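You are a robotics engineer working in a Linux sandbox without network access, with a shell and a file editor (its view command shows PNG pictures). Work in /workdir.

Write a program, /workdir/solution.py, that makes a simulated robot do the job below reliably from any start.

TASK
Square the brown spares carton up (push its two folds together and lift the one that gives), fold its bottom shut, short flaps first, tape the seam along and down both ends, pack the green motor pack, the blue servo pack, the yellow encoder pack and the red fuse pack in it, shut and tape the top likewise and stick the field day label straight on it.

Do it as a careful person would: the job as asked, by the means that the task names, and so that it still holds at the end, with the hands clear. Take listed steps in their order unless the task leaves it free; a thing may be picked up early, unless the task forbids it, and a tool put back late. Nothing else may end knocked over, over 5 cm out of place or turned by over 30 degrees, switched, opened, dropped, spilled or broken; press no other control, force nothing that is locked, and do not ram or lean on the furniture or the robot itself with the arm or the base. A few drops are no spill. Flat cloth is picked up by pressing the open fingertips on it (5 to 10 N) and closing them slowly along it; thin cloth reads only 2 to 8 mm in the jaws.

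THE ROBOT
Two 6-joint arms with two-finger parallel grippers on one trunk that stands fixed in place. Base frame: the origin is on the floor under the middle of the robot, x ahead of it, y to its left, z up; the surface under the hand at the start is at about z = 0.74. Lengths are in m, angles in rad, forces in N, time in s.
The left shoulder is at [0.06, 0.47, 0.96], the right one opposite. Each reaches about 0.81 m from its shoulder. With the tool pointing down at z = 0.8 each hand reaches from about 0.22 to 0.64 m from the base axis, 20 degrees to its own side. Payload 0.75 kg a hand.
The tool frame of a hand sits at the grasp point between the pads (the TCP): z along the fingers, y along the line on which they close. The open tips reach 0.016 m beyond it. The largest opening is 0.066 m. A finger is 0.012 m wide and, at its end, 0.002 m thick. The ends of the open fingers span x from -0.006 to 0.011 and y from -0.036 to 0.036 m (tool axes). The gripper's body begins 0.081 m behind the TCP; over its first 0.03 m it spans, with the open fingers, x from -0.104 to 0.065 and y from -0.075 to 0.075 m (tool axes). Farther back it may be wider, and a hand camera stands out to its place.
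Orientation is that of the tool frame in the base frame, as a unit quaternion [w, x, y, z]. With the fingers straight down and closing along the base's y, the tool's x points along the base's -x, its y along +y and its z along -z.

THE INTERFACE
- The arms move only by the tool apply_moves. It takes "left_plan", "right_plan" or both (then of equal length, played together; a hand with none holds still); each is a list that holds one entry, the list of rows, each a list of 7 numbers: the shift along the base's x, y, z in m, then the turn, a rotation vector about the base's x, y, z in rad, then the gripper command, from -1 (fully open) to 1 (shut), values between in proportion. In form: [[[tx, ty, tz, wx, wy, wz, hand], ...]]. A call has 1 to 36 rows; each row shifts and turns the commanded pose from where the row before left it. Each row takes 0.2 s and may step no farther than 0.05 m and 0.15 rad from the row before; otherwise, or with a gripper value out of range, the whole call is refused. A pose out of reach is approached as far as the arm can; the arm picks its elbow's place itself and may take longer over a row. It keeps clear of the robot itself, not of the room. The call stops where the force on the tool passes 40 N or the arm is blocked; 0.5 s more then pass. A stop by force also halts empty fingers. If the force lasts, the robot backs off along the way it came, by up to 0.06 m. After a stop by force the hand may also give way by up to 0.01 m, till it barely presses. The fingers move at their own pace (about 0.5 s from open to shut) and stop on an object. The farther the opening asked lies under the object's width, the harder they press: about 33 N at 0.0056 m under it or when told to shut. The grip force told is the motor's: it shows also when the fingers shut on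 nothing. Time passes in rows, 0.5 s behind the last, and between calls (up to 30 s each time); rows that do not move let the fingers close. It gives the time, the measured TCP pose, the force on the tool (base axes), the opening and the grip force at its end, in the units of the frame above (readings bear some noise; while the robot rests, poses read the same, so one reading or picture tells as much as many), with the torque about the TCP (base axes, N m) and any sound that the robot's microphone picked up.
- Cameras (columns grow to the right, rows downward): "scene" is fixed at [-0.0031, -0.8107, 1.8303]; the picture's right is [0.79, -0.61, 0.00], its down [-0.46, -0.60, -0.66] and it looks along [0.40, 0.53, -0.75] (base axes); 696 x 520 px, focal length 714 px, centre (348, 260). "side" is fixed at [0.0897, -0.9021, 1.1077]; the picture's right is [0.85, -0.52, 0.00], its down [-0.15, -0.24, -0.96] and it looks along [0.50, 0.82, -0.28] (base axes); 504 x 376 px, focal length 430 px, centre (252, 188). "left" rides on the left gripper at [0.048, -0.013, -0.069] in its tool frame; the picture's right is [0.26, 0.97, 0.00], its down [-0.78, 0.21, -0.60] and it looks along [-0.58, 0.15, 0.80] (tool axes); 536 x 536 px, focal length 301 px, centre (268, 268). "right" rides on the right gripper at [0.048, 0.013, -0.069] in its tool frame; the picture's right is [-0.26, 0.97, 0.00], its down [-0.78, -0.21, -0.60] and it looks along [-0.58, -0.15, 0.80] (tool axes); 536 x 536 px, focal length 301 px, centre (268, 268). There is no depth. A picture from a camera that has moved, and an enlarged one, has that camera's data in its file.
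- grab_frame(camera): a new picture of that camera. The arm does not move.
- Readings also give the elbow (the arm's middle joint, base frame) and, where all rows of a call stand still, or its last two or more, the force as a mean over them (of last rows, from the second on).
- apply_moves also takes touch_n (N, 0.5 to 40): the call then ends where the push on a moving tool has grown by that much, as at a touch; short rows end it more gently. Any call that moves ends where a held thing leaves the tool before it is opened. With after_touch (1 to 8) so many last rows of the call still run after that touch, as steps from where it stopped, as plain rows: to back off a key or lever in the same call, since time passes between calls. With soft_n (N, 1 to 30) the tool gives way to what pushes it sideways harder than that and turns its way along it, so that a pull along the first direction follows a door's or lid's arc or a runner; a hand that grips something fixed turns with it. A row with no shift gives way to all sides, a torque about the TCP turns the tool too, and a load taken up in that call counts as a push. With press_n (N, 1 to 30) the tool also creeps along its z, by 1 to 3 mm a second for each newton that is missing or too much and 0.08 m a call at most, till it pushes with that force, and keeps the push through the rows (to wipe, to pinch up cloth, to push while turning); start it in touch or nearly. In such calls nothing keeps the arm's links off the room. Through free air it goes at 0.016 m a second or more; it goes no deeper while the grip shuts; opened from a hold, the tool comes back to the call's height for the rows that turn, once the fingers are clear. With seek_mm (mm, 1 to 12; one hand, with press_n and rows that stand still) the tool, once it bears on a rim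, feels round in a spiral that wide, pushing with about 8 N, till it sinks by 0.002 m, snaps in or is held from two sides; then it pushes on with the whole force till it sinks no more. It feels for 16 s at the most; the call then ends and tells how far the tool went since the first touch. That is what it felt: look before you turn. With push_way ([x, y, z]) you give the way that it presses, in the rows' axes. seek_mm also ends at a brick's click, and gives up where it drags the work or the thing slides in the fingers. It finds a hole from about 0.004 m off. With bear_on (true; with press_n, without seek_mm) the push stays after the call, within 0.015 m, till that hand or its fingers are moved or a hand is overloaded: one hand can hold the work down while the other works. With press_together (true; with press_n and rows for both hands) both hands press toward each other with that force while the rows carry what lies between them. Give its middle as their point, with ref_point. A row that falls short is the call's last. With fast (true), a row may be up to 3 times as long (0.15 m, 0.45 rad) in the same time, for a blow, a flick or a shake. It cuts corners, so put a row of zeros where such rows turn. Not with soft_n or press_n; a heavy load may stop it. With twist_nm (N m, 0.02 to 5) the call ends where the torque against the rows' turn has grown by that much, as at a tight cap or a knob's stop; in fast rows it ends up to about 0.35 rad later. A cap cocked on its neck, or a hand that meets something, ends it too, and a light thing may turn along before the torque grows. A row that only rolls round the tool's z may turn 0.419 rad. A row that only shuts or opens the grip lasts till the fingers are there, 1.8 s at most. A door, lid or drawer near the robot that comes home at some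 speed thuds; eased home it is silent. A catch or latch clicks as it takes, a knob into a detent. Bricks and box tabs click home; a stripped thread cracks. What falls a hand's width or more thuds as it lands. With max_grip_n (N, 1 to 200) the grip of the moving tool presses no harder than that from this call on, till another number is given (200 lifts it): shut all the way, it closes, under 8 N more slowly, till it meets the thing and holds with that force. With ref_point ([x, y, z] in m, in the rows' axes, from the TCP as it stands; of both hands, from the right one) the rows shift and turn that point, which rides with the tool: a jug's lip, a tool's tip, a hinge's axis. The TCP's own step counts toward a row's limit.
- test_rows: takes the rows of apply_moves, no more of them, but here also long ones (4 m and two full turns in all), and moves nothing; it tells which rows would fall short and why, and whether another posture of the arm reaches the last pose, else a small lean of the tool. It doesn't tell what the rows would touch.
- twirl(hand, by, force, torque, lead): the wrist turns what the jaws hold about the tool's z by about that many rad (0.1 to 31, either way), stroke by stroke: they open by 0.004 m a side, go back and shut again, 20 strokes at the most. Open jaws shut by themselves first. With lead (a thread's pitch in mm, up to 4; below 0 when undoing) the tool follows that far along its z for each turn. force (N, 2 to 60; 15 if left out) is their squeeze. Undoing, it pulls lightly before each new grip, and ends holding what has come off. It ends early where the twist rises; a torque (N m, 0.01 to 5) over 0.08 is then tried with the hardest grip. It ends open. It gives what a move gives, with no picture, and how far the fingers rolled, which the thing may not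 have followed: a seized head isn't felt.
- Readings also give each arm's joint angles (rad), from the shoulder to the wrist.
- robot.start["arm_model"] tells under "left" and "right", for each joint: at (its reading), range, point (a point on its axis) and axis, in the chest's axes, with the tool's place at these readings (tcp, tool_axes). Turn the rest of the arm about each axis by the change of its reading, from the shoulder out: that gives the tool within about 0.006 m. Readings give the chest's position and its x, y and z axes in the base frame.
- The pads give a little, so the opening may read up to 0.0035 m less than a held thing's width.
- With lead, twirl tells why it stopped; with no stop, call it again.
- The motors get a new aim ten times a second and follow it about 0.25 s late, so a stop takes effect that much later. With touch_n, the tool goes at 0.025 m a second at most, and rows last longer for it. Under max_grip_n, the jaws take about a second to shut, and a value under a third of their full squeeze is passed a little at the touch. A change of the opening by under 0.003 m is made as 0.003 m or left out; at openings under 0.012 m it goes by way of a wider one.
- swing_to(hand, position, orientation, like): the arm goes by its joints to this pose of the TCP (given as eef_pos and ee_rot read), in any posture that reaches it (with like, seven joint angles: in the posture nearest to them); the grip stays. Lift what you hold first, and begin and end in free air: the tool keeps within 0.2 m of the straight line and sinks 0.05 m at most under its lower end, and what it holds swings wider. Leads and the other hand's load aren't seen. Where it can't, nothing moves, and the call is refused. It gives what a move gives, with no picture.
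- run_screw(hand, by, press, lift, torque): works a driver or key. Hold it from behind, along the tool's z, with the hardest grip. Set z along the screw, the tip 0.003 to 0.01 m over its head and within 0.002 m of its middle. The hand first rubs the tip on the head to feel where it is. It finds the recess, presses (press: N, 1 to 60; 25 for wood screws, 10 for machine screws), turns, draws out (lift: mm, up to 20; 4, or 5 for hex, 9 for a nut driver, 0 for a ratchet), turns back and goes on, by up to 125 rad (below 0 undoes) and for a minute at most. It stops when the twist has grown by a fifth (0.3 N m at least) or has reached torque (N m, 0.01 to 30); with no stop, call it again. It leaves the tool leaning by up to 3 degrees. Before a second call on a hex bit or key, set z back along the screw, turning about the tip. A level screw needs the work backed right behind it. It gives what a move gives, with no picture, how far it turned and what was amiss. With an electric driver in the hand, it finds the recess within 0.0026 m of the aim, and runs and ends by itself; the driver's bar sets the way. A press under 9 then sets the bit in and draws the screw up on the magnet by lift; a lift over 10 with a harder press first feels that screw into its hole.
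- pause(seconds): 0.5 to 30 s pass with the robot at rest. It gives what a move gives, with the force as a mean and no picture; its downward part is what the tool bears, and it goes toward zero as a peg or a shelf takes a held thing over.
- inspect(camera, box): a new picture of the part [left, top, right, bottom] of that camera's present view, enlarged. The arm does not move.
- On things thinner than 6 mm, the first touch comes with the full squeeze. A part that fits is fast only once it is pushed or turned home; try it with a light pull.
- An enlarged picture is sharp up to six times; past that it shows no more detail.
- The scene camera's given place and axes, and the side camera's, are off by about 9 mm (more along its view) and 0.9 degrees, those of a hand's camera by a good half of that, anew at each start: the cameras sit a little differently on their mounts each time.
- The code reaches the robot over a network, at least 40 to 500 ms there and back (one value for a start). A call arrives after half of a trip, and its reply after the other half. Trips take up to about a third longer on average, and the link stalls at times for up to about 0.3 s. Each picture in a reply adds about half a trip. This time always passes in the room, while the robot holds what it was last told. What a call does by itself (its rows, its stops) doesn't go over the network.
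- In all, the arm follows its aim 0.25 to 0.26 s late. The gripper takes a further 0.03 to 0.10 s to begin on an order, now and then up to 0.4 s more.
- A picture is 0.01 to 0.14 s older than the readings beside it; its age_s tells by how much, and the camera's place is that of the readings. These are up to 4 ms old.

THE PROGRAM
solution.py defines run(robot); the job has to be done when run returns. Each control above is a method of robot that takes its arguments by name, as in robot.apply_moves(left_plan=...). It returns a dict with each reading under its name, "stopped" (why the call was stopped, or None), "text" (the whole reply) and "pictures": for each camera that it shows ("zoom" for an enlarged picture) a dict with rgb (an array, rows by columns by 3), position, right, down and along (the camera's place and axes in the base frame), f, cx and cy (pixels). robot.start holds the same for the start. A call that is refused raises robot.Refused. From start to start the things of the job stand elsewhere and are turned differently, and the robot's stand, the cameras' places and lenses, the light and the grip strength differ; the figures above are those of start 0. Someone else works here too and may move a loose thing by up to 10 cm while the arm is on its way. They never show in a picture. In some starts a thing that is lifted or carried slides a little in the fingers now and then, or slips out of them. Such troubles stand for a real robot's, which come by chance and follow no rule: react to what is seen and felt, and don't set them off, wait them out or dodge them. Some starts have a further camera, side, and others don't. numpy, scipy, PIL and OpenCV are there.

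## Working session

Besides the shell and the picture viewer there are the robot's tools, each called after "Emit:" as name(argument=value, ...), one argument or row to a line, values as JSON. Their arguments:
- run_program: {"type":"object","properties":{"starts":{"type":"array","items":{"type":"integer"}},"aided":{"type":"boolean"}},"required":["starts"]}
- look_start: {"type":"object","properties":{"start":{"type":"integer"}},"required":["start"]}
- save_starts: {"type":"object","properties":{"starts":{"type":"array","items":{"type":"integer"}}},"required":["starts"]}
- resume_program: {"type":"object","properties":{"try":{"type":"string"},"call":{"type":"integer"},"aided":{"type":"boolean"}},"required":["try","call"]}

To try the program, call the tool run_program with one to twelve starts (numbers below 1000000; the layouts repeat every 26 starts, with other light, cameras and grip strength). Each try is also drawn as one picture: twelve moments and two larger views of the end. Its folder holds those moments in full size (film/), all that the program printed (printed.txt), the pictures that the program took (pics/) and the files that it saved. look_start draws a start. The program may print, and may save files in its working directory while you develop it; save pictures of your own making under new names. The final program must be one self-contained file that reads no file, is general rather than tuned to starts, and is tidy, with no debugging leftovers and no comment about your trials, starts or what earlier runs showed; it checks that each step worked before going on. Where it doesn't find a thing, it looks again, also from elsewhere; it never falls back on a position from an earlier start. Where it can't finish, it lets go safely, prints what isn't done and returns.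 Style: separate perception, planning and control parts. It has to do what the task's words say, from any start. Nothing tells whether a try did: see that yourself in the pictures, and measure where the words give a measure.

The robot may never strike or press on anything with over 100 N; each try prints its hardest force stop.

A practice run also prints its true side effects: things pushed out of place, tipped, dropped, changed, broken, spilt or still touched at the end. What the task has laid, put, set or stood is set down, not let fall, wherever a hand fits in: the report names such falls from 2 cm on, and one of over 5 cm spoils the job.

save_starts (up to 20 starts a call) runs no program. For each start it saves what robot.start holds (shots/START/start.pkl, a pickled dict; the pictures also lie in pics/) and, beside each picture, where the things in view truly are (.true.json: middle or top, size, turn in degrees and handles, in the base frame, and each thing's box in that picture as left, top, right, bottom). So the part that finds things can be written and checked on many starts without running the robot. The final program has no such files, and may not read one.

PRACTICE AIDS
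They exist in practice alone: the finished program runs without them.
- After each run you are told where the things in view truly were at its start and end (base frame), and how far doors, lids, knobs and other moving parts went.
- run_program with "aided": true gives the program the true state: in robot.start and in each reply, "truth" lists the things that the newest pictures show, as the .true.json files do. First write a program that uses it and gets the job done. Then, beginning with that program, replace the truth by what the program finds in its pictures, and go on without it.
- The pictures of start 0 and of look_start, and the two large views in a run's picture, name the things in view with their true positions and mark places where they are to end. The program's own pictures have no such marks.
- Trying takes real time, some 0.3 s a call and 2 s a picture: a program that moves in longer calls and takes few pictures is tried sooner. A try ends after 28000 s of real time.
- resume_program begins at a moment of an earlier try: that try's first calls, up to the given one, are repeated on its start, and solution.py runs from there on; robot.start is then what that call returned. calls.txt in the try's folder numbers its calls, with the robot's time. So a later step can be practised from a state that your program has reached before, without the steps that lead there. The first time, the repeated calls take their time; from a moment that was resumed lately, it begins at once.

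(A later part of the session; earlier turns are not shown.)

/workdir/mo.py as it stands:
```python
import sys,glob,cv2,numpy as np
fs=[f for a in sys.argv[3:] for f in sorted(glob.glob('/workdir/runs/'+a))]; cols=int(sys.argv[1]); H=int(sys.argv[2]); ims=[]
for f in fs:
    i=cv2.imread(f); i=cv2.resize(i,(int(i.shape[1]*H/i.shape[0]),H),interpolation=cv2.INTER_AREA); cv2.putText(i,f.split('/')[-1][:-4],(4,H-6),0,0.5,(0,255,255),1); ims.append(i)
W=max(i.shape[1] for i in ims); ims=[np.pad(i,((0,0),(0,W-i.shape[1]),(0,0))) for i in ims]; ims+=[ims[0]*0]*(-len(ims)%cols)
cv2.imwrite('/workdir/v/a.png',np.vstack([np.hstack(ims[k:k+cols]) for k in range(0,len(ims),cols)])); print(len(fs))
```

```bash
cd /workdir; echo == 54; awk '/STEP 14/{f=1} f' runs/109_start54/log.txt | grep -v "grab_\|swing" | cut -c1-230 | sed 's/apply//' | head -40; echo == 56;  awk '/STEP 14/{f=1} f' runs/109_start56/log.txt | grep -B6 "STOP" | cut -c1-230; echo == 58; grep -B5 -A3 "STOP" runs/109_start58/log.txt | head -24 | cut -c1-230; python3 mo.py 3 420 "109_start54/s_*fail*" "109_start56/s_*fail*" "109_start58/s_*fail*" | tail -1
```

```text
== 54
# STEP 14 sticking the label on 812
# find_feeder  (0.609 0.053 35.2) 0.2s 
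818  [('l', 1)] t=1331.9 begin/travel/set_jaws |l p[ 0.299 -0.008  1.001] e[-2  2 -4] f[ 1 -4 -2] g45
820  [('r', 1)] t=1334.3 begin/travel/set_jaws |r p[ 0.506 -0.262  1.008] e[ 0  0 -1] f[-4 -1 -1] g45
824  [('l', 6), ('r', 6)] t=1337.2 g/carry/reach |l p[ 0.313 -0.022  0.848] e[1 2 2] f[0 4 2] g45 |r p[ 0.496 -0.248  0.849] e[1 0 1] f[1 1 2] g45
825  [('l', 1)] t=1338.1 carry/reach/settle |l p[ 0.312 -0.024  0.844] e[-1 -1 -1] f[-2  3  3] g45
826  [('l', 9), ('r', 9)] t=1340.7 slide/g/carry |l p[ 0.323 -0.046  0.841] e[-2 -6  6] f[-16  21   1] g45 |r p[ 0.483 -0.245  0.837] e[  2 -14  -1] f[ 19 -14  -2] g45
827  [('l', 1), ('r', 1)] t=1341.6 slide/g/carry |l p[ 0.322 -0.046  0.841] e[-4 -6  6] f[-16  20   1] g45 |r p[ 0.483 -0.244  0.837] e[  2 -13  -1] f[ 19 -15  -2] g45
828  [('l', 32), ('r', 32)] t=1342.9 slide/g/carry STOP=stopped in row 3 (right hand): the arm was blocked (hand on something outside); the commanded pose is now the measured one |l p[ 0.323 -0.036  0.839] e[ -67 -342    3] f
# TROUBLE stopped in row 3 (right hand): the arm was blocked (hand on something outside); the commanded pose is now the measured one
830  [('l', 14)] t=1346.7 rec/recover/withdraw |l p[ 0.313 -0.026  1.031] e[ 3 -6  8] f[ 0 -1 -1] g45
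831  [('r', 14)] t=1350.2 rec/recover/withdraw |r p[ 0.497 -0.25   1.039] e[5 0 8] f[-6 -2 -3] g45
837  [('l', 1)] t=1360.4 begin/travel/set_jaws |l p[0.321 0.009 1.022] e[ 0 -1  2] f[0 1 0] g66
840  [('r', 1)] t=1365.3 begin/travel/set_jaws |r p[ 0.333 -0.207  1.067] e[ 0 -1  0] f[3 3 2] g66
# find_carton  carton(0.404 -0.141 39.6) up [90. 90. 90. 90.] 0.1s TRUE in [0.403, -0.141, 0.748] y-51.0 tNone bt=90 bw=87 fb=90 ft=90 lb=89 lt=94 lw=92 rt=93 rw=92
# find_label  None 0.0s 
# find_feeder  (0.610 0.051 34.9) 0.2s 
847  [('l', 1)] t=1395.5 begin/travel/set_jaws |l p[ 0.298 -0.012  1.001] e[-2  1 -4] f[ 2 -3 -1] g45
849  [('r', 1)] t=1400.0 begin/travel/set_jaws |r p[ 0.507 -0.267  1.011] e[ 0 -2  2] f[-7 -2 -3] g45
853  [('l', 6), ('r', 6)] t=1402.9 g/carry/reach |l p[ 0.311 -0.029  0.846] e[ 0 -2  1] f[-1  3  2] g45 |r p[ 0.495 -0.251  0.85 ] e[ 0 -1  2] f[0 0 1] g45
854  [('l', 1), ('r', 1)] t=1403.8 carry/reach/settle |l p[ 0.311 -0.026  0.843] e[ 1  1 -2] f[ 2 -2  0] g45 |r p[ 0.496 -0.25   0.848] e[ 1  0 -1] f[-5 -1  0] g45
855  [('l', 9), ('r', 9)] t=1406.3 slide/g/carry |l p[ 0.323 -0.047  0.844] e[-1 -3  9] f[-16  21   0] g45 |r p[ 0.482 -0.245  0.837] e[  1 -12  -2] f[ 16 -15  -1] g45
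856  [('l', 1), ('r', 1)] t=1407.2 slide/g/carry |l p[ 0.323 -0.048  0.845] e[-1 -4 10] f[-15  22   0] g45 |r p[ 0.482 -0.246  0.837] e[  1 -13  -2] f[ 16 -16  -2] g45
857  [('l', 32), ('r', 32)] t=1409.6 slide/g/carry STOP=stopped in row 9 (right hand): the arm was blocked (hand on something outside); the commanded pose is now the measured one |l p[0.337 0.032 0.841] e[ -53 -273    6] f[-3
# TROUBLE stopped in row 9 (right hand): the arm was blocked (hand on something outside); the commanded pose is now the measured one
859  [('l', 14)] t=1413.7 rec/recover/withdraw |l p[0.335 0.041 1.037] e[ 8 -9 13] f[ 0  0 -3] g45
860  [('r', 14)] t=1417.2 rec/recover/withdraw |r p[ 0.484 -0.204  1.035] e[ 5 -2  5] f[ 0  0 -2] g45
864  [('l', 1)] t=1422.7 begin/travel/set_jaws |l p[0.32  0.008 1.022] e[-1  0  2] f[ 0  1 -1] g66
867  [('r', 1)] t=1427.3 begin/travel/set_jaws |r p[ 0.332 -0.21   1.068] e[ 0 -1  0] f[4 4 1] g66
# find_carton  carton(0.374 -0.100 31.3) up [90. 90. 90. 90.] 0.1s TRUE in [0.372, -0.101, 0.748] y-58.0 tNone bt=90 bw=87 fb=90 ft=90 lb=89 lt=93 lw=92 rt=93 rw=92
# find_label  None 0.0s 
# find_feeder  (0.609 0.052 33.9) 0.1s 
872  [('l', 1)] t=1450.2 begin/travel/set_jaws |l p[0.286 0.036 1.004] e[-4 -1 -5] f[ 1 -4 -1] g45
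874  [('r', 1)] t=1455.5 begin/travel/set_jaws |r p[ 0.461 -0.246  1.003] e[ 0 -2  2] f[-4  0  0] g45
878  [('l', 6), ('r', 6)] t=1458.4 g/carry/reach |l p[0.301 0.021 0.848] e[1 0 0] f[ 0 -1  1] g45 |r p[ 0.451 -0.228  0.842] e[-1  0  1] f[-4 -1  2] g45
879  [('l', 9), ('r', 9)] t=1460.9 slide/g/carry |l p[ 0.312 -0.002  0.847] e[ 1 -5  8] f[-13  25   1] g45 |r p[ 0.445 -0.22   0.832] e[  5 -11   1] f[ 10 -18   3] g45
880  [('l', 1), ('r', 1)] t=1461.8 slide/g/carry |l p[ 0.313 -0.003  0.847] e[ 2 -5  8] f[-13  25   0] g45 |r p[ 0.446 -0.221  0.833] e[  6 -12   2] f[  9 -20   2] g45
881  [('l', 32), ('r', 32)] t=1463.2 slide/g/carry STOP=stopped in row 4 (right hand): the arm was blocked (hand on something outside); the commanded pose is now the measured one |l p[0.318 0.013 0.846] e[ -72 -287    7] f[-3
# TROUBLE stopped in row 4 (right hand): the arm was blocked (hand on something outside); the commanded pose is now the measured one
883  [('l', 14)] t=1467.0 rec/recover/withdraw |l p[0.317 0.02  1.036] e[ 6 -7  6] f[ 1 -1 -2] g45
== 56
804 grab_ {'camera': 'right'} t=1260.1 stays/sights/view
805 grab_ {'camera': 'scene'} t=1260.1 stays/sights/view
806 apply [('l', 6), ('r', 6)] t=1262.5 g/carry/reach |l p[ 0.323 -0.023  0.849] e[0 0 0] f[-1  0  2] g45 |r p[ 0.49  -0.253  0.851] e[-2 -1  2] f[0 0 1] g45
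807 apply [('r', 1)] t=1263.4 carry/reach/settle |r p[ 0.493 -0.253  0.85 ] e[2 0 1] f[-6 -1  0] g45
808 apply [('l', 9), ('r', 9)] t=1265.8 slide/g/carry |l p[ 0.335 -0.049  0.847] e[-1 -8  9] f[-17  24   1] g45 |r p[ 0.485 -0.247  0.841] e[  6 -13   2] f[ 12 -17  -1] g45
809 apply [('l', 1), ('r', 1)] t=1266.7 slide/g/carry |l p[ 0.335 -0.049  0.847] e[-1 -8  9] f[-16  25   1] g45 |r p[ 0.485 -0.247  0.841] e[  6 -13   2] f[ 12 -17   1] g45
810 apply [('l', 32), ('r', 32)] t=1268.0 slide/g/carry STOP=stopped in row 4 (right hand): the arm was blocked (hand on something outside); the commanded pose is now the measured one |l p[ 0.337 -0.035  0.844] e[ -83 -296    5] f
== 58
89 apply [('l', 1)] t=162.5 park/take/set_jaws |l p[0.452 0.027 0.773] e[ 3 -1  0] f[-3  3  1] g45
90 apply [('l', 5)] t=164.2 make_room/park/take |l p[0.444 0.075 0.844] e[ 0  1 -6] f[ 4 -2 -2] g45
91 apply [('l', 3)] t=166.8 lower/travel/swing |l p[0.43  0.088 0.952] e[ 0 -1 -3] f[ 0 -1 -2] g45
92 apply [('l', 8)] t=169.1 lower/travel/swing |l p[0.4   0.369 0.85 ] e[0 0 0] f[ 3  0 -2] g45
93 apply [('l', 3)] t=170.4 put/lower/reach |l p[0.419 0.342 0.812] e[ 7  2 14] f[-14   8  29] g45
94 apply [('l', 1)] t=171.5 lower/reach/settle STOP=stopped in row 1 (left hand): the force on the tool passed its limit at 41 N (the readings are from after the stop); the commanded pose is now the measured one |l p[0.419 0.341 0
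# TROUBLE stopped in row 1 (left hand): the force on the tool passed its limit at 41 N (the readings are from after the stop); the commanded pose is now the measured one
95 grab_ {'camera': 'scene'} t=171.5 attempt/rec/snap
96 apply [('l', 16)] t=175.7 rec/recover/withdraw |l p[0.417 0.356 1.036] e[3 2 5] f[ 0 -1 -4] g45
--
114 apply [('l', 1)] t=208.3 park/take/set_jaws |l p[0.455 0.027 0.774] e[3 0 1] f[-3  4  1] g45
115 apply [('l', 5)] t=210.1 make_room/park/take |l p[0.446 0.076 0.845] e[-2  2 -4] f[ 4 -3 -4] g45
116 apply [('l', 3)] t=212.8 lower/travel/swing |l p[0.434 0.089 0.952] e[ 0  0 -3] f[ 0 -2 -3] g45
117 apply [('l', 8)] t=215.1 lower/travel/swing |l p[0.4   0.369 0.849] e[ 0 -1  0] f[ 3  0 -3] g45
118 apply [('l', 3)] t=216.4 put/lower/reach |l p[0.418 0.342 0.812] e[ 6  1 14] f[-14   8  30] g45
119 apply [('l', 1)] t=217.4 lower/reach/settle STOP=stopped in row 1 (left hand): the force on the tool passed its limit at 42 N (the readings are from after the stop); the commanded pose is now the measured one |l p[0.418 0.341 
# TROUBLE stopped in row 1 (left hand): the force on the tool passed its limit at 42 N (the readings are from after the stop); the commanded pose is now the measured one
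120 grab_ {'camera': 'scene'} t=217.4 attempt/rec/snap
121 apply [('l', 16)] t=221.7 rec/recover/withdraw |l p[0.416 0.356 1.037] e[3 2 6] f[ 0  0 -3] g45
--
139 apply [('l', 1)] t=253.0 park/take/set_jaws |l p[0.457 0.029 0.774] e[ 3 -1  1] f[-3  3  1] g45
140 apply [('l', 5)] t=254.7 make_room/park/take |l p[0.448 0.076 0.846] e[-2  0 -3] f[ 3 -3 -3] g45
141 apply [('l', 3)] t=257.1 lower/travel/swing |l p[0.435 0.09  0.952] e[-1  0 -3] f[ 0  0 -3] g45
142 apply [('l', 8)] t=259.4 lower/travel/swing |l p[0.399 0.369 0.849] e[-1  0  0] f[ 4  0 -3] g45
17
```

View /workdir/v/a.png

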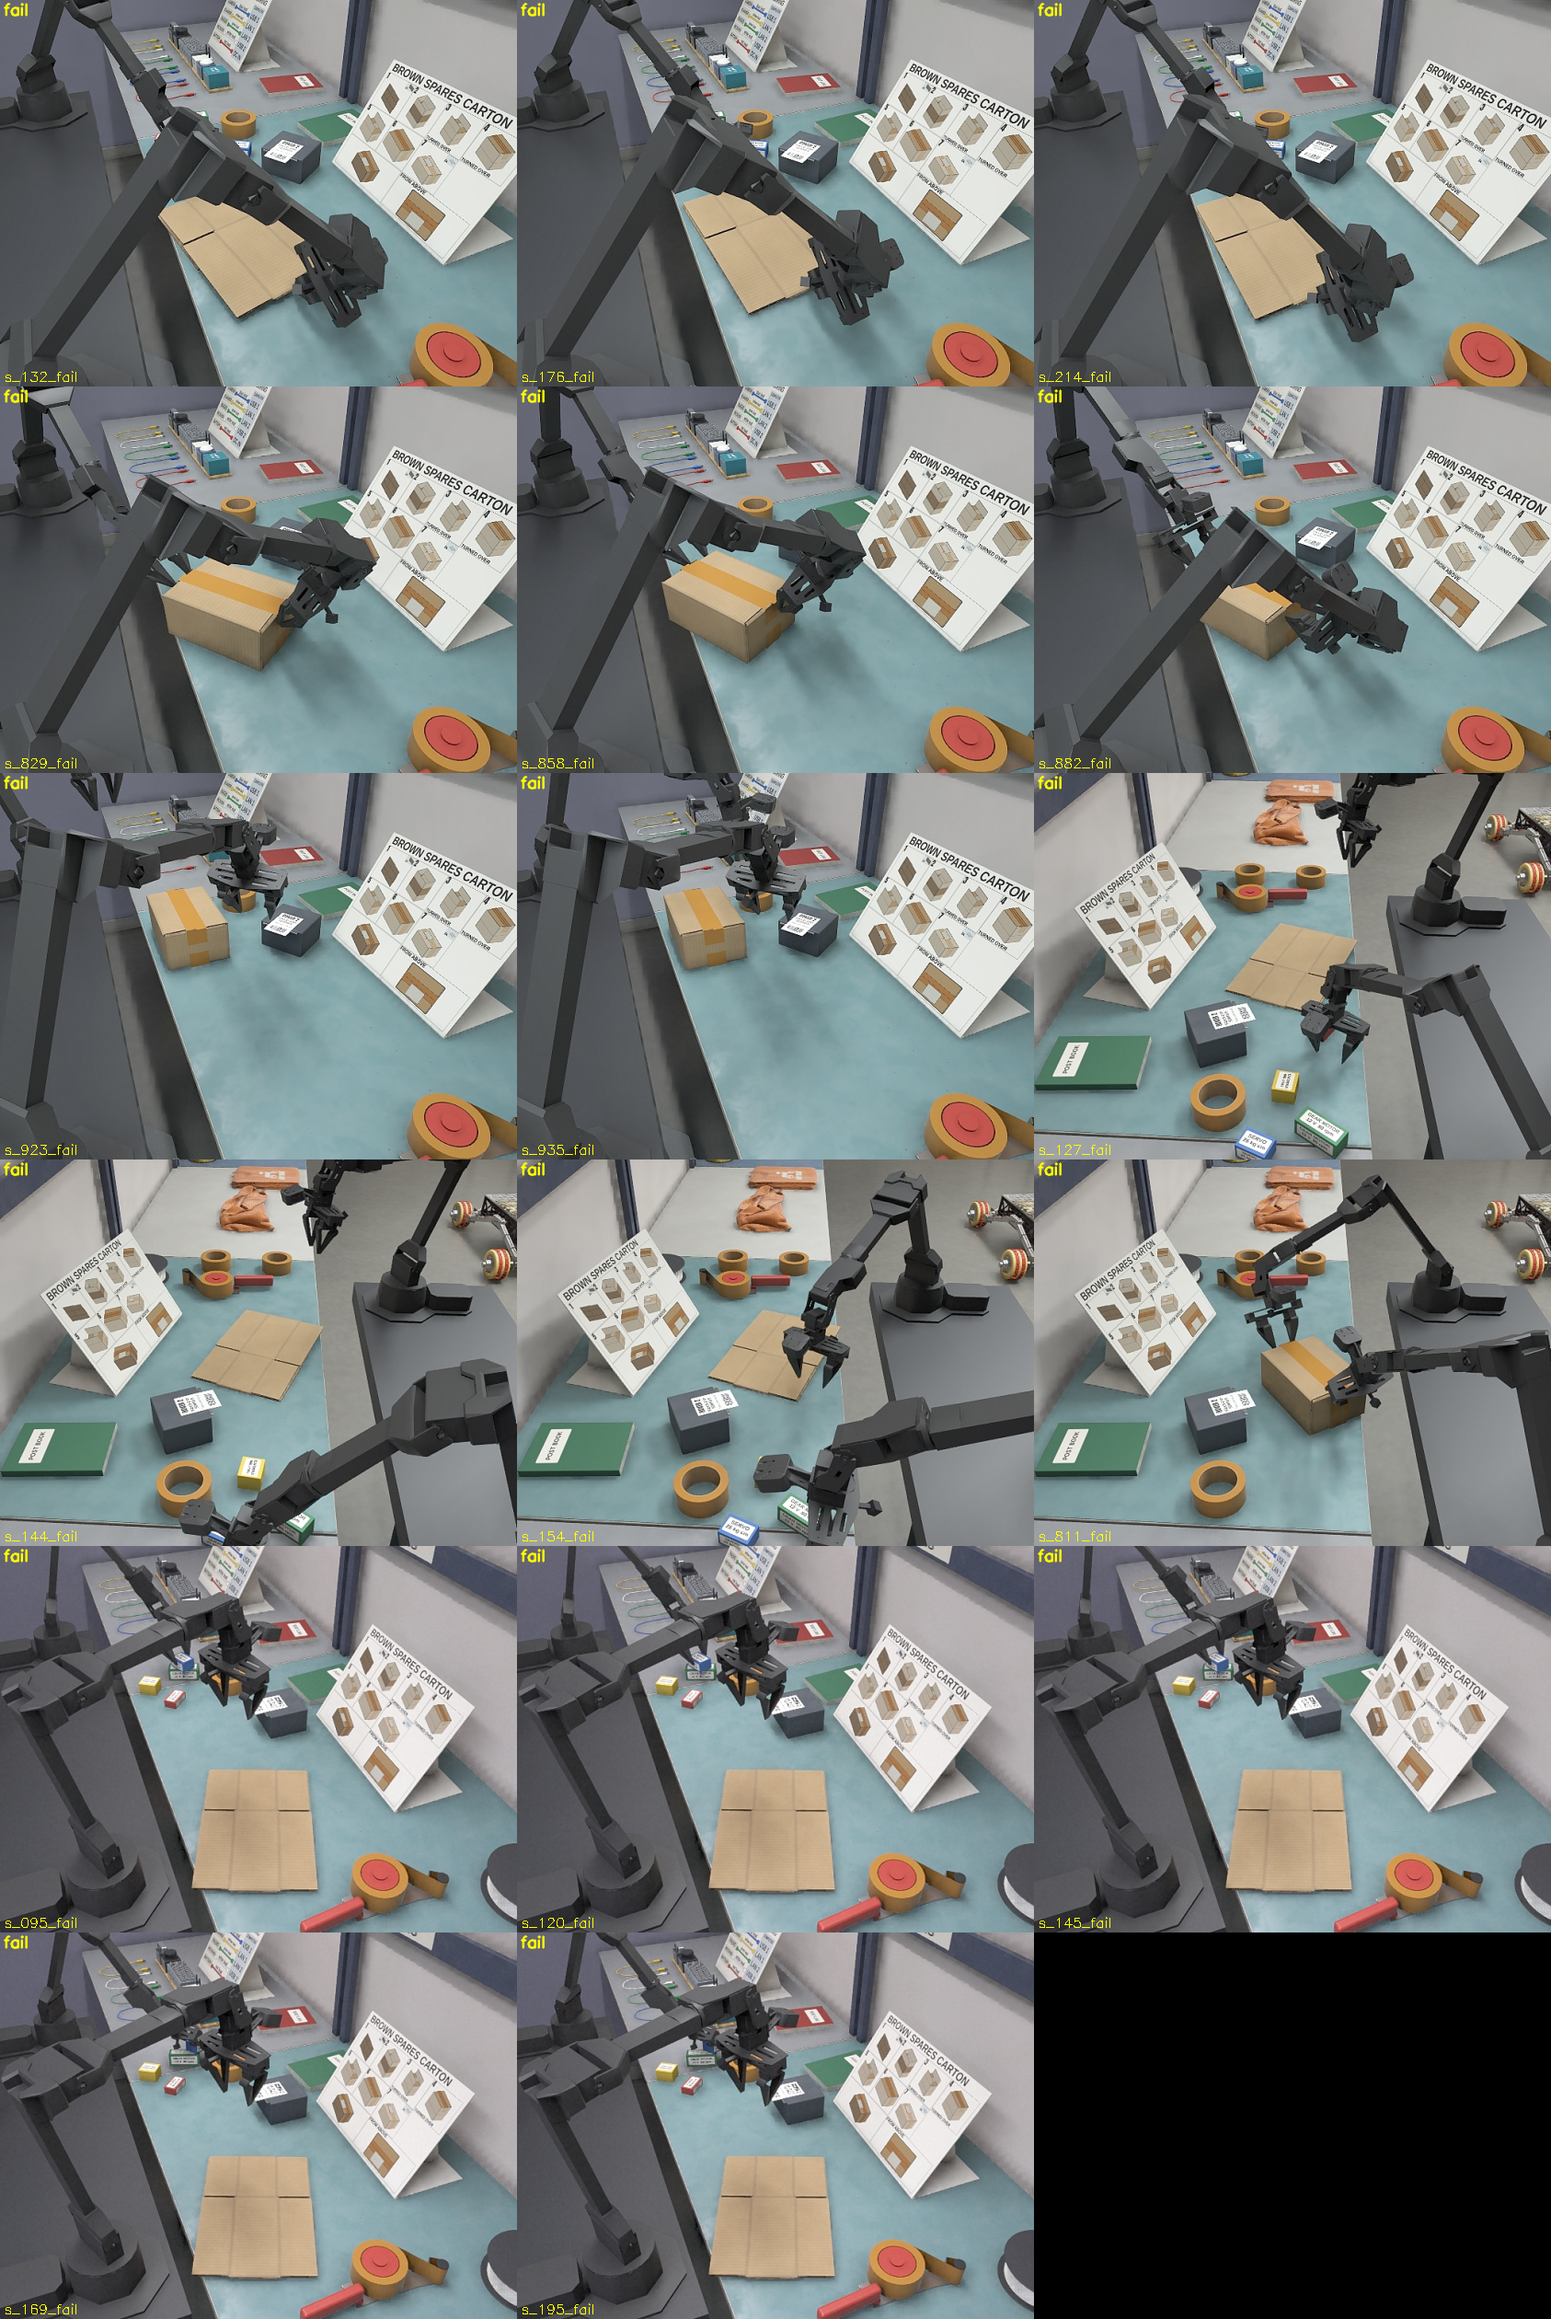

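```bash
cd /workdir; wc -l src/*.py; cat src/j_job.py
```

```text
   259 src/a_geom.py
   199 src/b_things.py
   161 src/c_view.py
   431 src/d_see.py
   362 src/e_moves.py
   568 src/f_plan.py
   218 src/g_rig.py
   199 src/h_hands.py
   522 src/j_job.py
   166 src/y_dev.py
  3085 total


# ======================================================================
# Control: the job
# ======================================================================


class Job:
    """The steps of the job. Each one checks its result, and can be begun again after trouble."""

    def __init__(self, robot):
        self.troubles = (Trouble, robot.Refused)
        self.rig = Rig(robot)
        self.planner = Planner({side: self.rig[side].model for side in SIDES}, None)
        self.hands = Hands(self.rig, self.planner)
        self.eyes = Eyes(robot, self.rig)
        self.scout = Scout(self.eyes, self.hands)
        self.work = None  # the frame in which the carton is best worked on
        self.in_hand = None  # the name of what a hand holds, with its grasp
        self.gun_place = None  # the frame in which the tape gun was found
        self.peeled = None  # the way in which a hand holds the label
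        self.tries = 0  # how often the present step has been begun before

    @property
    def things(self):
        return self.planner.world.things

    @property
    def carton(self):
        return self.things["carton"]

    def steps(self):
        return [("finding the things", self.scout.survey),
                ("making room", self.make_room),
                ("squaring the carton up", self.square),
                ("standing it bottom up", self.stand),
                ("folding its bottom shut", self.fold),
                ("taping its bottom", self.tape),
                ("turning it over", self.turn_over),
                ("opening its top wide", self.spread),
                *[("packing the " + TITLES[name], functools.partial(self.pack, name)) for name in PACKS],
                ("folding its top shut", self.fold),
                ("taping its top", self.tape),
                ("sticking the label on", self.label),
                ("clearing the hands", self.finish)]

    def attempt(self, words, step):
        for self.tries in range(5):
            try:
                step()
                return True
            except self.troubles as trouble:
                print("Trouble in %s: %s." % (words, trouble))
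                self.recover()
        return False

    def recover(self):
        """Draw the hands clear, and set down what they hold."""
        actions = [functools.partial(action, side) for action in (self.hands.withdraw, self.hands.take_over) for side in SIDES]
        if self.in_hand:
            name, grasp = self.in_hand
            if self.rig[grasp.side].gap < (0.01 if name == "gun" else grasp.block.size[1] - 0.0045):
                self.scout.fallen[name] = vec(*self.rig[grasp.side].pose.p[:2], TABLE)
                self.let_go(grasp.side)
            else:
                actions.append(self.return_gun if name == "gun" else lambda: self.put(name, grasp, grasp.block))
        for action in actions:
            try:
                action()
            except self.troubles as trouble:
                print("Trouble in drawing clear: %s." % trouble)

    def let_go(self, side):
        self.hands.hold(side)
        self.in_hand = self.planner.world.lifted = None

    def approach(self, name, plan):
        """Bring the hands to the start of the move that plan() gives for a thing, seeing that it still lies there."""
        for _ in range(4):
            move, before = plan(), self.things[name]
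            self.hands.begin(move)
            if self.scout.stays(name, list(move.paths)):
                if self.things[name] is not before:
                    move = plan()
                    self.hands.begin(move)
                return move
        raise Trouble("the %s doesn't stay put" % TITLES[name])

    def reach(self, paths, speed=0.15):
        """Go along paths in free air, and make sure to be at their ends."""
        self.rig.go(paths, speed)
        self.rig.settle(list(paths))
        self.expect(paths, 0.01, "a hand is held up on its way")

    def expect(self, sides, tolerance, complaint):
        if any(self.rig[side].pose.gap(self.rig[side].aim)[0] > tolerance for side in sides):
            raise Trouble(complaint)

    def finish(self):
        for side in SIDES:
            self.hands.rest(side)

    # ---- the packs

    def take(self, name, side, stowing=False):
        grasp = self.approach(name, lambda: self.planner.grasp(name, side, self.things[name], stowing))
        self.reach(part(grasp, 1, 2))
        self.rig.go(part(grasp, 2), 0.06)
        self.rig.settle([side], (0.004,))
        self.expect([side], 0.008, "the hand doesn't get down to the " + TITLES[name])
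        self.rig.set_jaws(side, min(grasp.block.size[:2]) - 0.008)
        misses = np.abs(self.rig[side].gap - 0.001 - grasp.block.size[:2])
        if misses.min() > 0.006:
            self.rig.set_jaws(side, grasp.gap)
            raise Trouble("the jaws missed the " + TITLES[name])
        if misses[0] < misses[1] - 0.003:
            grasp = grasp._replace(block=Block(grasp.block.pose, grasp.block.size[[1, 0, 2]]))
        beyond = grasp.block.pose.inv()(self.rig[side].pose.p) - grasp.grip.p
        grasp = grasp._replace(grip=grasp.grip.shifted(X * beyond))
        self.hands.hold(side, Block(Pose(), grasp.block.size), grasp.grip)
        self.in_hand = name, grasp
        self.planner.world.lifted = name
        self.rig.go({side: grasp.paths[side][1::-1]}, 0.1)
        return grasp

    def lower(self, grasp, path):
        """Set a held pack down along a path, and leave it. It touches down early if it has slid in the jaws."""
        side = grasp.side
        self.hands.travel(side, path)
        self.reach({side: path[1]}, 0.1)
        self.rig.go({side: path[2].pushing(-Z)}, 0.04)
        self.expect([side], 0.024, "the pack doesn't get down to its place")
        self.rig.go({side: path[2].shifted(Z * max(self.rig[side].pose.p[2] - path[2].p[2] - 0.004, 0))})
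        self.rig.set_jaws(side, grasp.block.size[1] + 0.009)
        self.let_go(side)
        self.rig.go({side: path[1::-1]}, 0.1)

    def put(self, name, grasp, block):
        self.lower(grasp, descent(block.pose * grasp.grip))
        self.things[name] = block
        self.scout.locate(name, sights=self.scout.sights([grasp.side]))

    def hand_over(self, name, side):
        grasp = self.take(name, side)
        self.put(name, grasp, self.planner.handing_over(name, grasp))

    def park(self, traffic):
        """Move the packs that are in the way."""
        planner = self.planner
        for _ in range(12):
            names = [name for name in PACKS if planner.in_the_way(name, traffic, self.work)]
            if not names:
                return
            name, side = planner.first_to_move(names)
            if side == "right":
                self.hand_over(name, side)
            else:
                grasp = self.take(name, side)
                self.put(name, grasp, planner.parking(name, grasp, traffic))
        raise Trouble("the packs can't be got out of the way")

    def stow(self, name, shift):
        """Put a pack in its place in the carton, aiming so far off along the seam; returns the sizes of all in there."""
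        def plan():
            release = stowed(self.carton, name, sizes)[0].shifted(shift * self.carton.frame.R[:, 1])
            return Move({"right": descent(release * grasp.grip, 0.16)}, 0)

        planner = self.planner
        if not planner.can(planner.grasp, name, "right", self.things[name], True):
            self.hand_over(name, "left")
        grasp = self.take(name, "right", True)
        sizes = {other: block.size for other, block in {**planner.world.packed, name: grasp.block}.items()}
        self.lower(grasp, self.approach("carton", plan).paths["right"])
        self.things[name] = Block(stowed(self.carton, name, sizes)[1].pose, sizes[name])
        return sizes

    def pack(self, name):
        """Stow a pack, and try again if it doesn't lie where the short flaps pass it with room to spare."""
        shift = 0.0
        for _ in range(3):
            sizes = self.stow(name, shift)
            block = self.things[name] = self.scout.look_inside(name) or self.scout.locate(name)
            lying = Block(self.carton.frame.inv() * block.pose, block.size)
            astray = stowed(self.carton, name, sizes)[1].distance(block.corners()).max()
            if astray < 0.008 * self.tries:
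                del self.things[name]
                self.planner.world.packed[name] = lying
                return
            shift -= 0.6 * float(np.clip(lying.pose.p[1], -0.01, 0.01))
        raise Trouble("the %s doesn't lie in its place" % TITLES[name])

    # ---- the carton

    def make_room(self, staying=0.3):
        """Clear the packs away, and drag the flat carton to where both hands can square it up."""
        planner = self.planner
        self.work = self.work or planner.work_place()
        for _ in range(8):
            way = planner.way(self.carton, planner.squaring_place(self.carton, staying))
            self.park(planner.traffic(way, self.work))
            if len(way) == 1:
                return
            move = self.approach("carton", lambda: planner.drag(self.carton, way[1]))
            self.rig.go(part(move, 1, 2))
            self.rig.go(part(move, 2, -2), 0.05, 0.25)
            self.rig.go(part(move, -2))
            self.things["carton"] = way[1]
            self.scout.locate("carton")
            staying += 0.25 * (len(way) == 2)
        raise Trouble("the flat carton doesn't get to its place")

    def square(self):
        if self.scout.locate("carton").angle < rad(20):
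            self.make_room(0.8)
        if self.carton.angle < rad(86):
            self.raise_walls((-0.0007, 0.0008, -0.002)[self.tries % 3])
            if self.scout.locate("carton").angle < rad(86):
                raise Trouble("the carton doesn't stay square")

    def raise_walls(self, above):
        """Push the two folds together so that the right one rises, and bend the walls on past square till they stay."""
        def push(forces, speed):
            """Push with these forces at these angles; returns how far apart the fingertips then are."""
            rig.go({"left": [at_fold(left, "left", STOP_AT_FOLD, 0.002, inward=0.6 * force) for force in forces.values()],
                    "right": [at_rising_fold(right, rise, force, above=above) for rise, force in forces.items()]}, speed)
            return norm(rig["left"].pose(TIP) - arm.pose(TIP))

        def rising(low, high):
            return {rise: force for rise, force in FOLD_PUSH.items() if low < rise <= high}

        rig, arm = self.rig, self.rig["right"]
        self.approach("carton", lambda: Move(squaring(self.carton.frame), 0))
        frame, angle = self.carton.frame, math.degrees(self.carton.angle if self.carton.angle > rad(20) else FLAT)
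        rig.go({side: at_fold(frame, side, x, 0.015) for side, x in BESIDE_FOLDS.items()})
        rig.go({side: at_fold(frame, side, x, 0, down=2) for side, x in BESIDE_FOLDS.items()}, 0.03)
        left, right = (frame.shifted(Z * (rig[side].pose(TIP)[2] - TABLE)) for side in SIDES)
        rig.go({"left": at_fold(left, "left", BESIDE_FOLDS["left"], 0.004)})
        self.reach({"left": at_fold(left, "left", STOP_AT_FOLD, 0.002),
                    "right": at_rising_fold(right, angle, outside=0.015, above=above)}, 0.05)
        if angle < 20:
            rig.go({"right": at_rising_fold(right, angle, 2, outside=-0.008, above=above)}, 0.03)
            right = right * Pose(X * ((arm.pose.p - arm.aim.p) @ frame.R[:, 0] - 0.008))
        span = push({angle: 3}, 0.04)
        if angle < 20 and span - push(rising(0, 30), 0.025) < 0.01:
            push({2: 6, angle: 0}, 0.04)
            raise Trouble("the fold doesn't give")
        push(rising(max(angle, 30), 90) or {90: 3}, 0.045)
        self.things["carton"] = Sleeve(frame, rad(88))
        self.press_top_fold(right)
        rig.go({"left": leaving_fold(left)})
        rig.go({"right": [at_rising_fold(right, rise, 2, 8) for rise in OVERBEND]}, 0.06)
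        rig.pause(8)
        rig.go({"right": [at_rising_fold(right, rise, above=0.004) for rise in OVERBEND[::-1]]
                + [at_rising_fold(right, 88, above=0.03), at_rising_fold(right, 88, above=0.08)]}, 0.06)

    def press_top_fold(self, frame):
        """Bear down on the raised fold, so that the carton stays put while it is bent on."""
        arm = self.rig["right"]
        for rise in (90, 94, 98):
            self.rig.go({"right": at_rising_fold(frame, rise, 2, 8)})
            if arm.aim.p[2] - arm.pose.p[2] < 0.007:
                return
            self.rig.go({"right": at_rising_fold(frame, rise, 3, above=0.002)}, 0.03)
        raise Trouble("the fingers slide off the raised fold")

    def carry(self, goal, plan, rivals=()):
        """Take the carton between both hands, and set it down as the goal, by the move that the plan gives for it."""
        def gripped():
            return abs(norm(rig["left"].pose(TIP) - rig["right"].pose(TIP)) - 2 * END) < 0.015

        rig = self.rig
        move = self.approach("carton", lambda: plan(self.carton)[0])
        self.reach(part(move, 1, 2))
        for first, last in ((2, 4), (4, 5)):
            rig.go(part(move, first, last), 0.05)
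            if not gripped():
                rig.go({side: path[3:0:-1] for side, path in move.paths.items()}, 0.05)
                raise Trouble("the hands haven't got the carton between them")
        rig.go(part(move, 5, -3), 0.06, 0.4)
        rig.go(part(move, -3, -2), 0.04)
        self.things["carton"] = goal
        rig.go(part(move, -2), 0.1)
        self.scout.locate("carton", rivals=rivals)

    def slide(self, frame):
        self.carry(self.carton.moved(frame), lambda carton: self.planner.sliding(carton, frame))

    def arrange(self, plan, slack=1.0):
        """Slide the carton back to its work place if it has strayed, or if a plan for it fails where it stands.

        A carton that isn't quite square turns a little between the hands, which the next slide makes up for.
        """
        planner, goal = self.planner, self.work
        for times in (slack, slack + 0.5, slack + 1):
            distance, angle = self.carton.frame.gap(self.work)
            if distance < 0.015 * times and angle < rad(5 * times) and planner.can(plan, self.carton):
                return
            if planner.can(planner.sliding, self.carton, goal):
                self.slide(goal)
                goal = goal.turned(turn(Z, np.clip(wrap(self.work.yaw - self.carton.frame.yaw), -0.06, 0.06)))

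    def stand(self):
        if self.tries and isinstance(self.carton, Sleeve):
            self.square()
        if isinstance(self.carton, Sleeve):
            axis = self.work.shifted(Z * (FLAP + TALL / 2))
            self.carry(Carton(self.work, True, (0, 0, 0, 0)), lambda sleeve: self.planner.rolling(sleeve, axis, (90,)),
                       [Sleeve(self.work * Pose(R=turn(Z, rad(-90))), rad(90))])
        if isinstance(self.carton, Sleeve):
            raise Trouble("the carton doesn't stand")

    def turn_over(self):
        if self.carton.inverted:
            goal = Carton(self.work, False, (0, 0, 0, 0))
            plan = functools.partial(self.planner.rolling, goal=clamp_axis(goal), rolls=(180, -180))
            self.arrange(plan)
            self.carry(goal, plan)

    def bend(self, bending, seconds, flaps, rest):
        """Bend two flaps, and hold them for a while; returns their angles as they then rest."""
        plan = functools.partial(self.planner.on_flaps, bending)
        self.arrange(plan, 1 if self.tries else 1.7)
        move = self.approach("carton", lambda: plan(self.carton))
        self.things["carton"] = self.carton.bent(flaps, rad(rest))
        self.reach(part(move, 1, 2))
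        self.rig.push(part(move, 2, -3), 0.045)
        self.rig.pause(seconds)
        self.rig.go(part(move, -3), 0.08)
        return np.degrees(self.scout.locate("carton").flaps[flaps])

    def spread(self):
        rest = -STAY * spread_angle(self.carton)
        if self.scout.locate("carton").flaps[LONG_FLAPS].max() > rad(-30):
            if self.bend(spreading, 3, LONG_FLAPS, rest).max() > rest + 26:
                raise Trouble("a long flap doesn't stay out")

    def fold(self):
        """Fold the short flaps down, unless a long one lies over them already, and then the long ones."""
        flaps = np.degrees((self.scout.locate("carton") if self.tries else self.carton).flaps)
        if flaps[SHORT_FLAPS].min() < 60 or flaps[LONG_FLAPS].max() < 40:
            self.spread()
            if self.bend(folding_short, 10, SHORT_FLAPS, 90).min() < 60:
                raise Trouble("a short flap doesn't stay down")
        if self.bend(folding_long, 8, LONG_FLAPS, 48).min() < 28:
            raise Trouble("a long flap doesn't stay down")

    # ---- the tape

    def set_gun_right(self):
        """See that the gun lies so that it can be taken; after a fall it may not."""
        rig, planner = self.rig, self.planner
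        for _ in range(6):
            gun = self.scout.locate("gun")
            self.gun_place = self.gun_place or gun.frame
            if gun.up > 0 and planner.can(planner.gun_grasp, self.carton.moved(self.work)):
                return
            move = self.approach("gun", lambda: planner.gun_righting(self.gun_place))
            self.reach(part(move, 1, 3))
            rig.set_jaws("right", move.pinch)
            try:
                rig.go(part(move, 3, -2), 0.06, 0.3)
            finally:
                rig.set_jaws("right", move.gap)
            rig.go(part(move, -2), 0.08)
            self.things["gun"] = move.gun
        raise Trouble("the tape gun doesn't lie so that it can be taken")

    def take_gun(self):
        grasp = self.approach("gun", lambda: self.planner.gun_grasp(self.carton))
        self.reach(part(grasp, 1, 2))
        self.rig.go(part(grasp, 2), 0.05)
        self.rig.set_jaws("right", 0)
        if abs(self.rig["right"].gap - self.things["gun"].handle.size[1]) > 0.0045:
            self.rig.set_jaws("right", grasp.gap)
            raise Trouble("the jaws missed the tape gun")
        self.hold_gun(grasp)
        self.rig.go(part(grasp, 1, 2), 0.08)
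        self.hold_gun(grasp._replace(grip=sagged(grasp.grip, 0.5)))

    def hold_gun(self, grasp):
        self.hands.hold("right", Gun(Pose()), grasp.grip, GUN_WEIGHT, GUN_BALANCE)
        self.in_hand = "gun", grasp
        self.planner.world.lifted = "gun"

    def sight_gun(self):
        """See how the gun lies in the hand, which the left hand faces."""
        hand, grasp = self.rig["right"].pose, self.in_hand[1]
        gun = find_held_gun([self.eyes.read(self.eyes.view(camera)) for camera in ("left", "scene")],
                            Gun(hand * grasp.grip.inv()))
        if gun is None:
            raise Trouble("the tape gun is not to be seen in the hand")
        self.hold_gun(grasp._replace(grip=gun.frame.inv() * hand))

    def return_gun(self):
        move = self.planner.gun_return(self.gun_place, self.in_hand[1].grip)
        path = move.paths["right"]
        self.hands.travel("right", path[1:])
        self.reach({"right": path[1]})
        self.rig.go({"right": path[2]}, 0.04)
        self.things["gun"] = Gun(move.frame)
        self.let_go("right")
        self.rig.go({"right": path[2].shifted(-Z * 0.002)})
        self.rig.set_jaws("right", move.gap)
        self.rig.go({"right": path[1::-1]}, 0.1)

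    def roll(self, run, speed, spin=0.6, lower=0.0):
        path = taping(self.carton, self.in_hand[1].grip, [run])
        self.rig.go({"right": [pose.shifted(-Z * lower) for pose in path]}, speed, spin)

    def meet(self, run, lower=0.0):
        """Press the roller on an end of the carton, and take the carton to be where the roller comes to rest."""
        arm, roller = self.rig["right"], self.in_hand[1].grip.inv()(GUN_ROLLER)
        seam = self.carton.frame.R[:, 1]
        for _ in range(3):
            self.roll(run, 0.03, lower=lower)
            beyond = (arm.pose(roller) - arm.aim(roller)) @ seam
            self.things["carton"] = self.carton.moved(self.carton.frame.shifted(beyond * seam))
            if abs(beyond) < 0.003:
                break

    def run_tape(self):
        """Hold the flaps shut with the left hand, and run the gun up one end, along the seam and down the other end."""
        def plan():
            return Move({"right": taping(self.carton, self.in_hand[1].grip), "left": holding_flaps(self.carton)}, MAX_GAP)

        rig = self.rig
        self.approach("carton", plan)
        self.sight_gun()
        self.hands.begin(plan())
        holding = holding_flaps(self.carton)
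        rig.go({"left": holding[1]})
        rig.go({"left": holding[2]}, 0.05)
        self.things["carton"] = self.carton.bent(LONG_FLAPS, rad(70))
        self.reach({"right": taping(self.carton, self.in_hand[1].grip, ["come"])}, 0.06)
        self.meet("meet near end")
        self.roll("climb", 0.03)
        aside = holding_aside(self.carton)
        rig.go({"left": rig["left"].aim.slack().shifted(Z * 0.03 + self.carton.frame.R[:, 1] * 0.01)}, 0.06)
        rig.set_jaws("left", 0)
        rig.go({"left": aside}, 0.06)
        self.roll("run", 0.04)
        sunk = float(np.clip(rig["right"].aim.p[2] - rig["right"].pose.p[2] - 0.004, 0, 0.008))
        self.roll("round", 0.02, lower=sunk)
        rig.settle(["right"], (0.0015,))
        self.meet("meet far end", sunk)
        for run in ("cut", "cut deeper", "cut deepest"):
            self.roll(run, 0.02, 0.2, sunk)
            if "snap" in rig.heard:
                break
        self.roll("draw off", 0.02, 0.2, sunk)
        self.things["carton"] = self.carton.folded(90, 90, 90, 90)
        rig.go({"left": aside[0].shifted(Z * 0.05)}, 0.06)
        self.roll("leave", 0.12)

    def tape(self):
        if not self.in_hand:
            self.set_gun_right()
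            self.arrange(self.planner.gun_grasp)
            self.take_gun()
        self.run_tape()
        self.return_gun()
        self.scout.locate("carton")
        if not all(tape_shown(self.scout.look_at_end(side), self.carton, side) for side in SIDES):
            self.things["carton"] = self.carton.bent(LONG_FLAPS, rad(90))
            raise Trouble("the tape doesn't run all along the seam and down both ends")

    # ---- the label

    def peel(self):
        """Pinch the label's free end, and draw it off the feeder."""
        planner = self.planner
        self.scout.locate("feeder")
        goal = planner.labelling_place()
        if goal is not self.carton:
            self.slide(goal.frame)
        self.scout.locate("feeder", [planner.labelling()[0].side])
        way = self.approach("feeder", lambda: planner.labelling()[0])
        self.reach(part(way, 1, 2))
        self.reach(part(way, 2, 3), 0.04)
        self.rig.set_jaws(way.side, 0)
        self.rig.go(part(way, 3), 0.03)
        self.hands.hold(way.side, Block(Pose(-Z * 0.025), LABEL + Z * 0.05), label_grip(20, way.flip, way.skew))
        self.peeled = way

    def stick(self, way):
        """Lay the label down, and press it on with the other hand as the first one lets go."""
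        def plan():
            return Move({side: laying(label_place(self.carton, side), way.flip, way.skew)}, 0)

        rig, side, other = self.rig, way.side, OTHER[way.side]
        path = self.approach("carton", plan).paths[side]
        self.reach({side: path[1]}, 0.05)
        rig.go({side: path[2:4]}, 0.03)
        self.hands.hold(side)
        dabs = [dabbing(label_place(self.carton, side), x, way.tilt) for x in (0.031, 0.005, -0.033)]
        self.hands.travel(other, [dabs[0][0].shifted(Z * 0.05)] + sum(dabs, []), 0.03, other_stays=True)
        rig.go({other: dabs[0] + dabs[1][:2]}, 0.04)
        rig.set_jaws(side, 0.008)
        self.peeled = None
        rig.go({side: path[4:]}, 0.03)
        rig.go({other: dabs[1][2:] + dabs[2] + [dabs[2][0].shifted(Z * 0.08)]}, 0.04)

    def label(self):
        if not self.peeled and (not self.tries or self.scout.look_at_label() is None):
            self.peel()
        if self.peeled:
            self.stick(self.peeled)
        askew = self.scout.look_at_label()
        if askew is None:
            raise Trouble("the label is not on the carton")
        if askew > rad(10):
            raise Trouble("the label is not straight")


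def run(robot):
    job = Job(robot)
    steps = job.steps()
    for k, (words, step) in enumerate(steps):
        if not job.attempt(words, step):
            print("Not done: " + ", ".join(words for words, _ in steps[k:]) + ".")
            return
    print("The job is done.")
```

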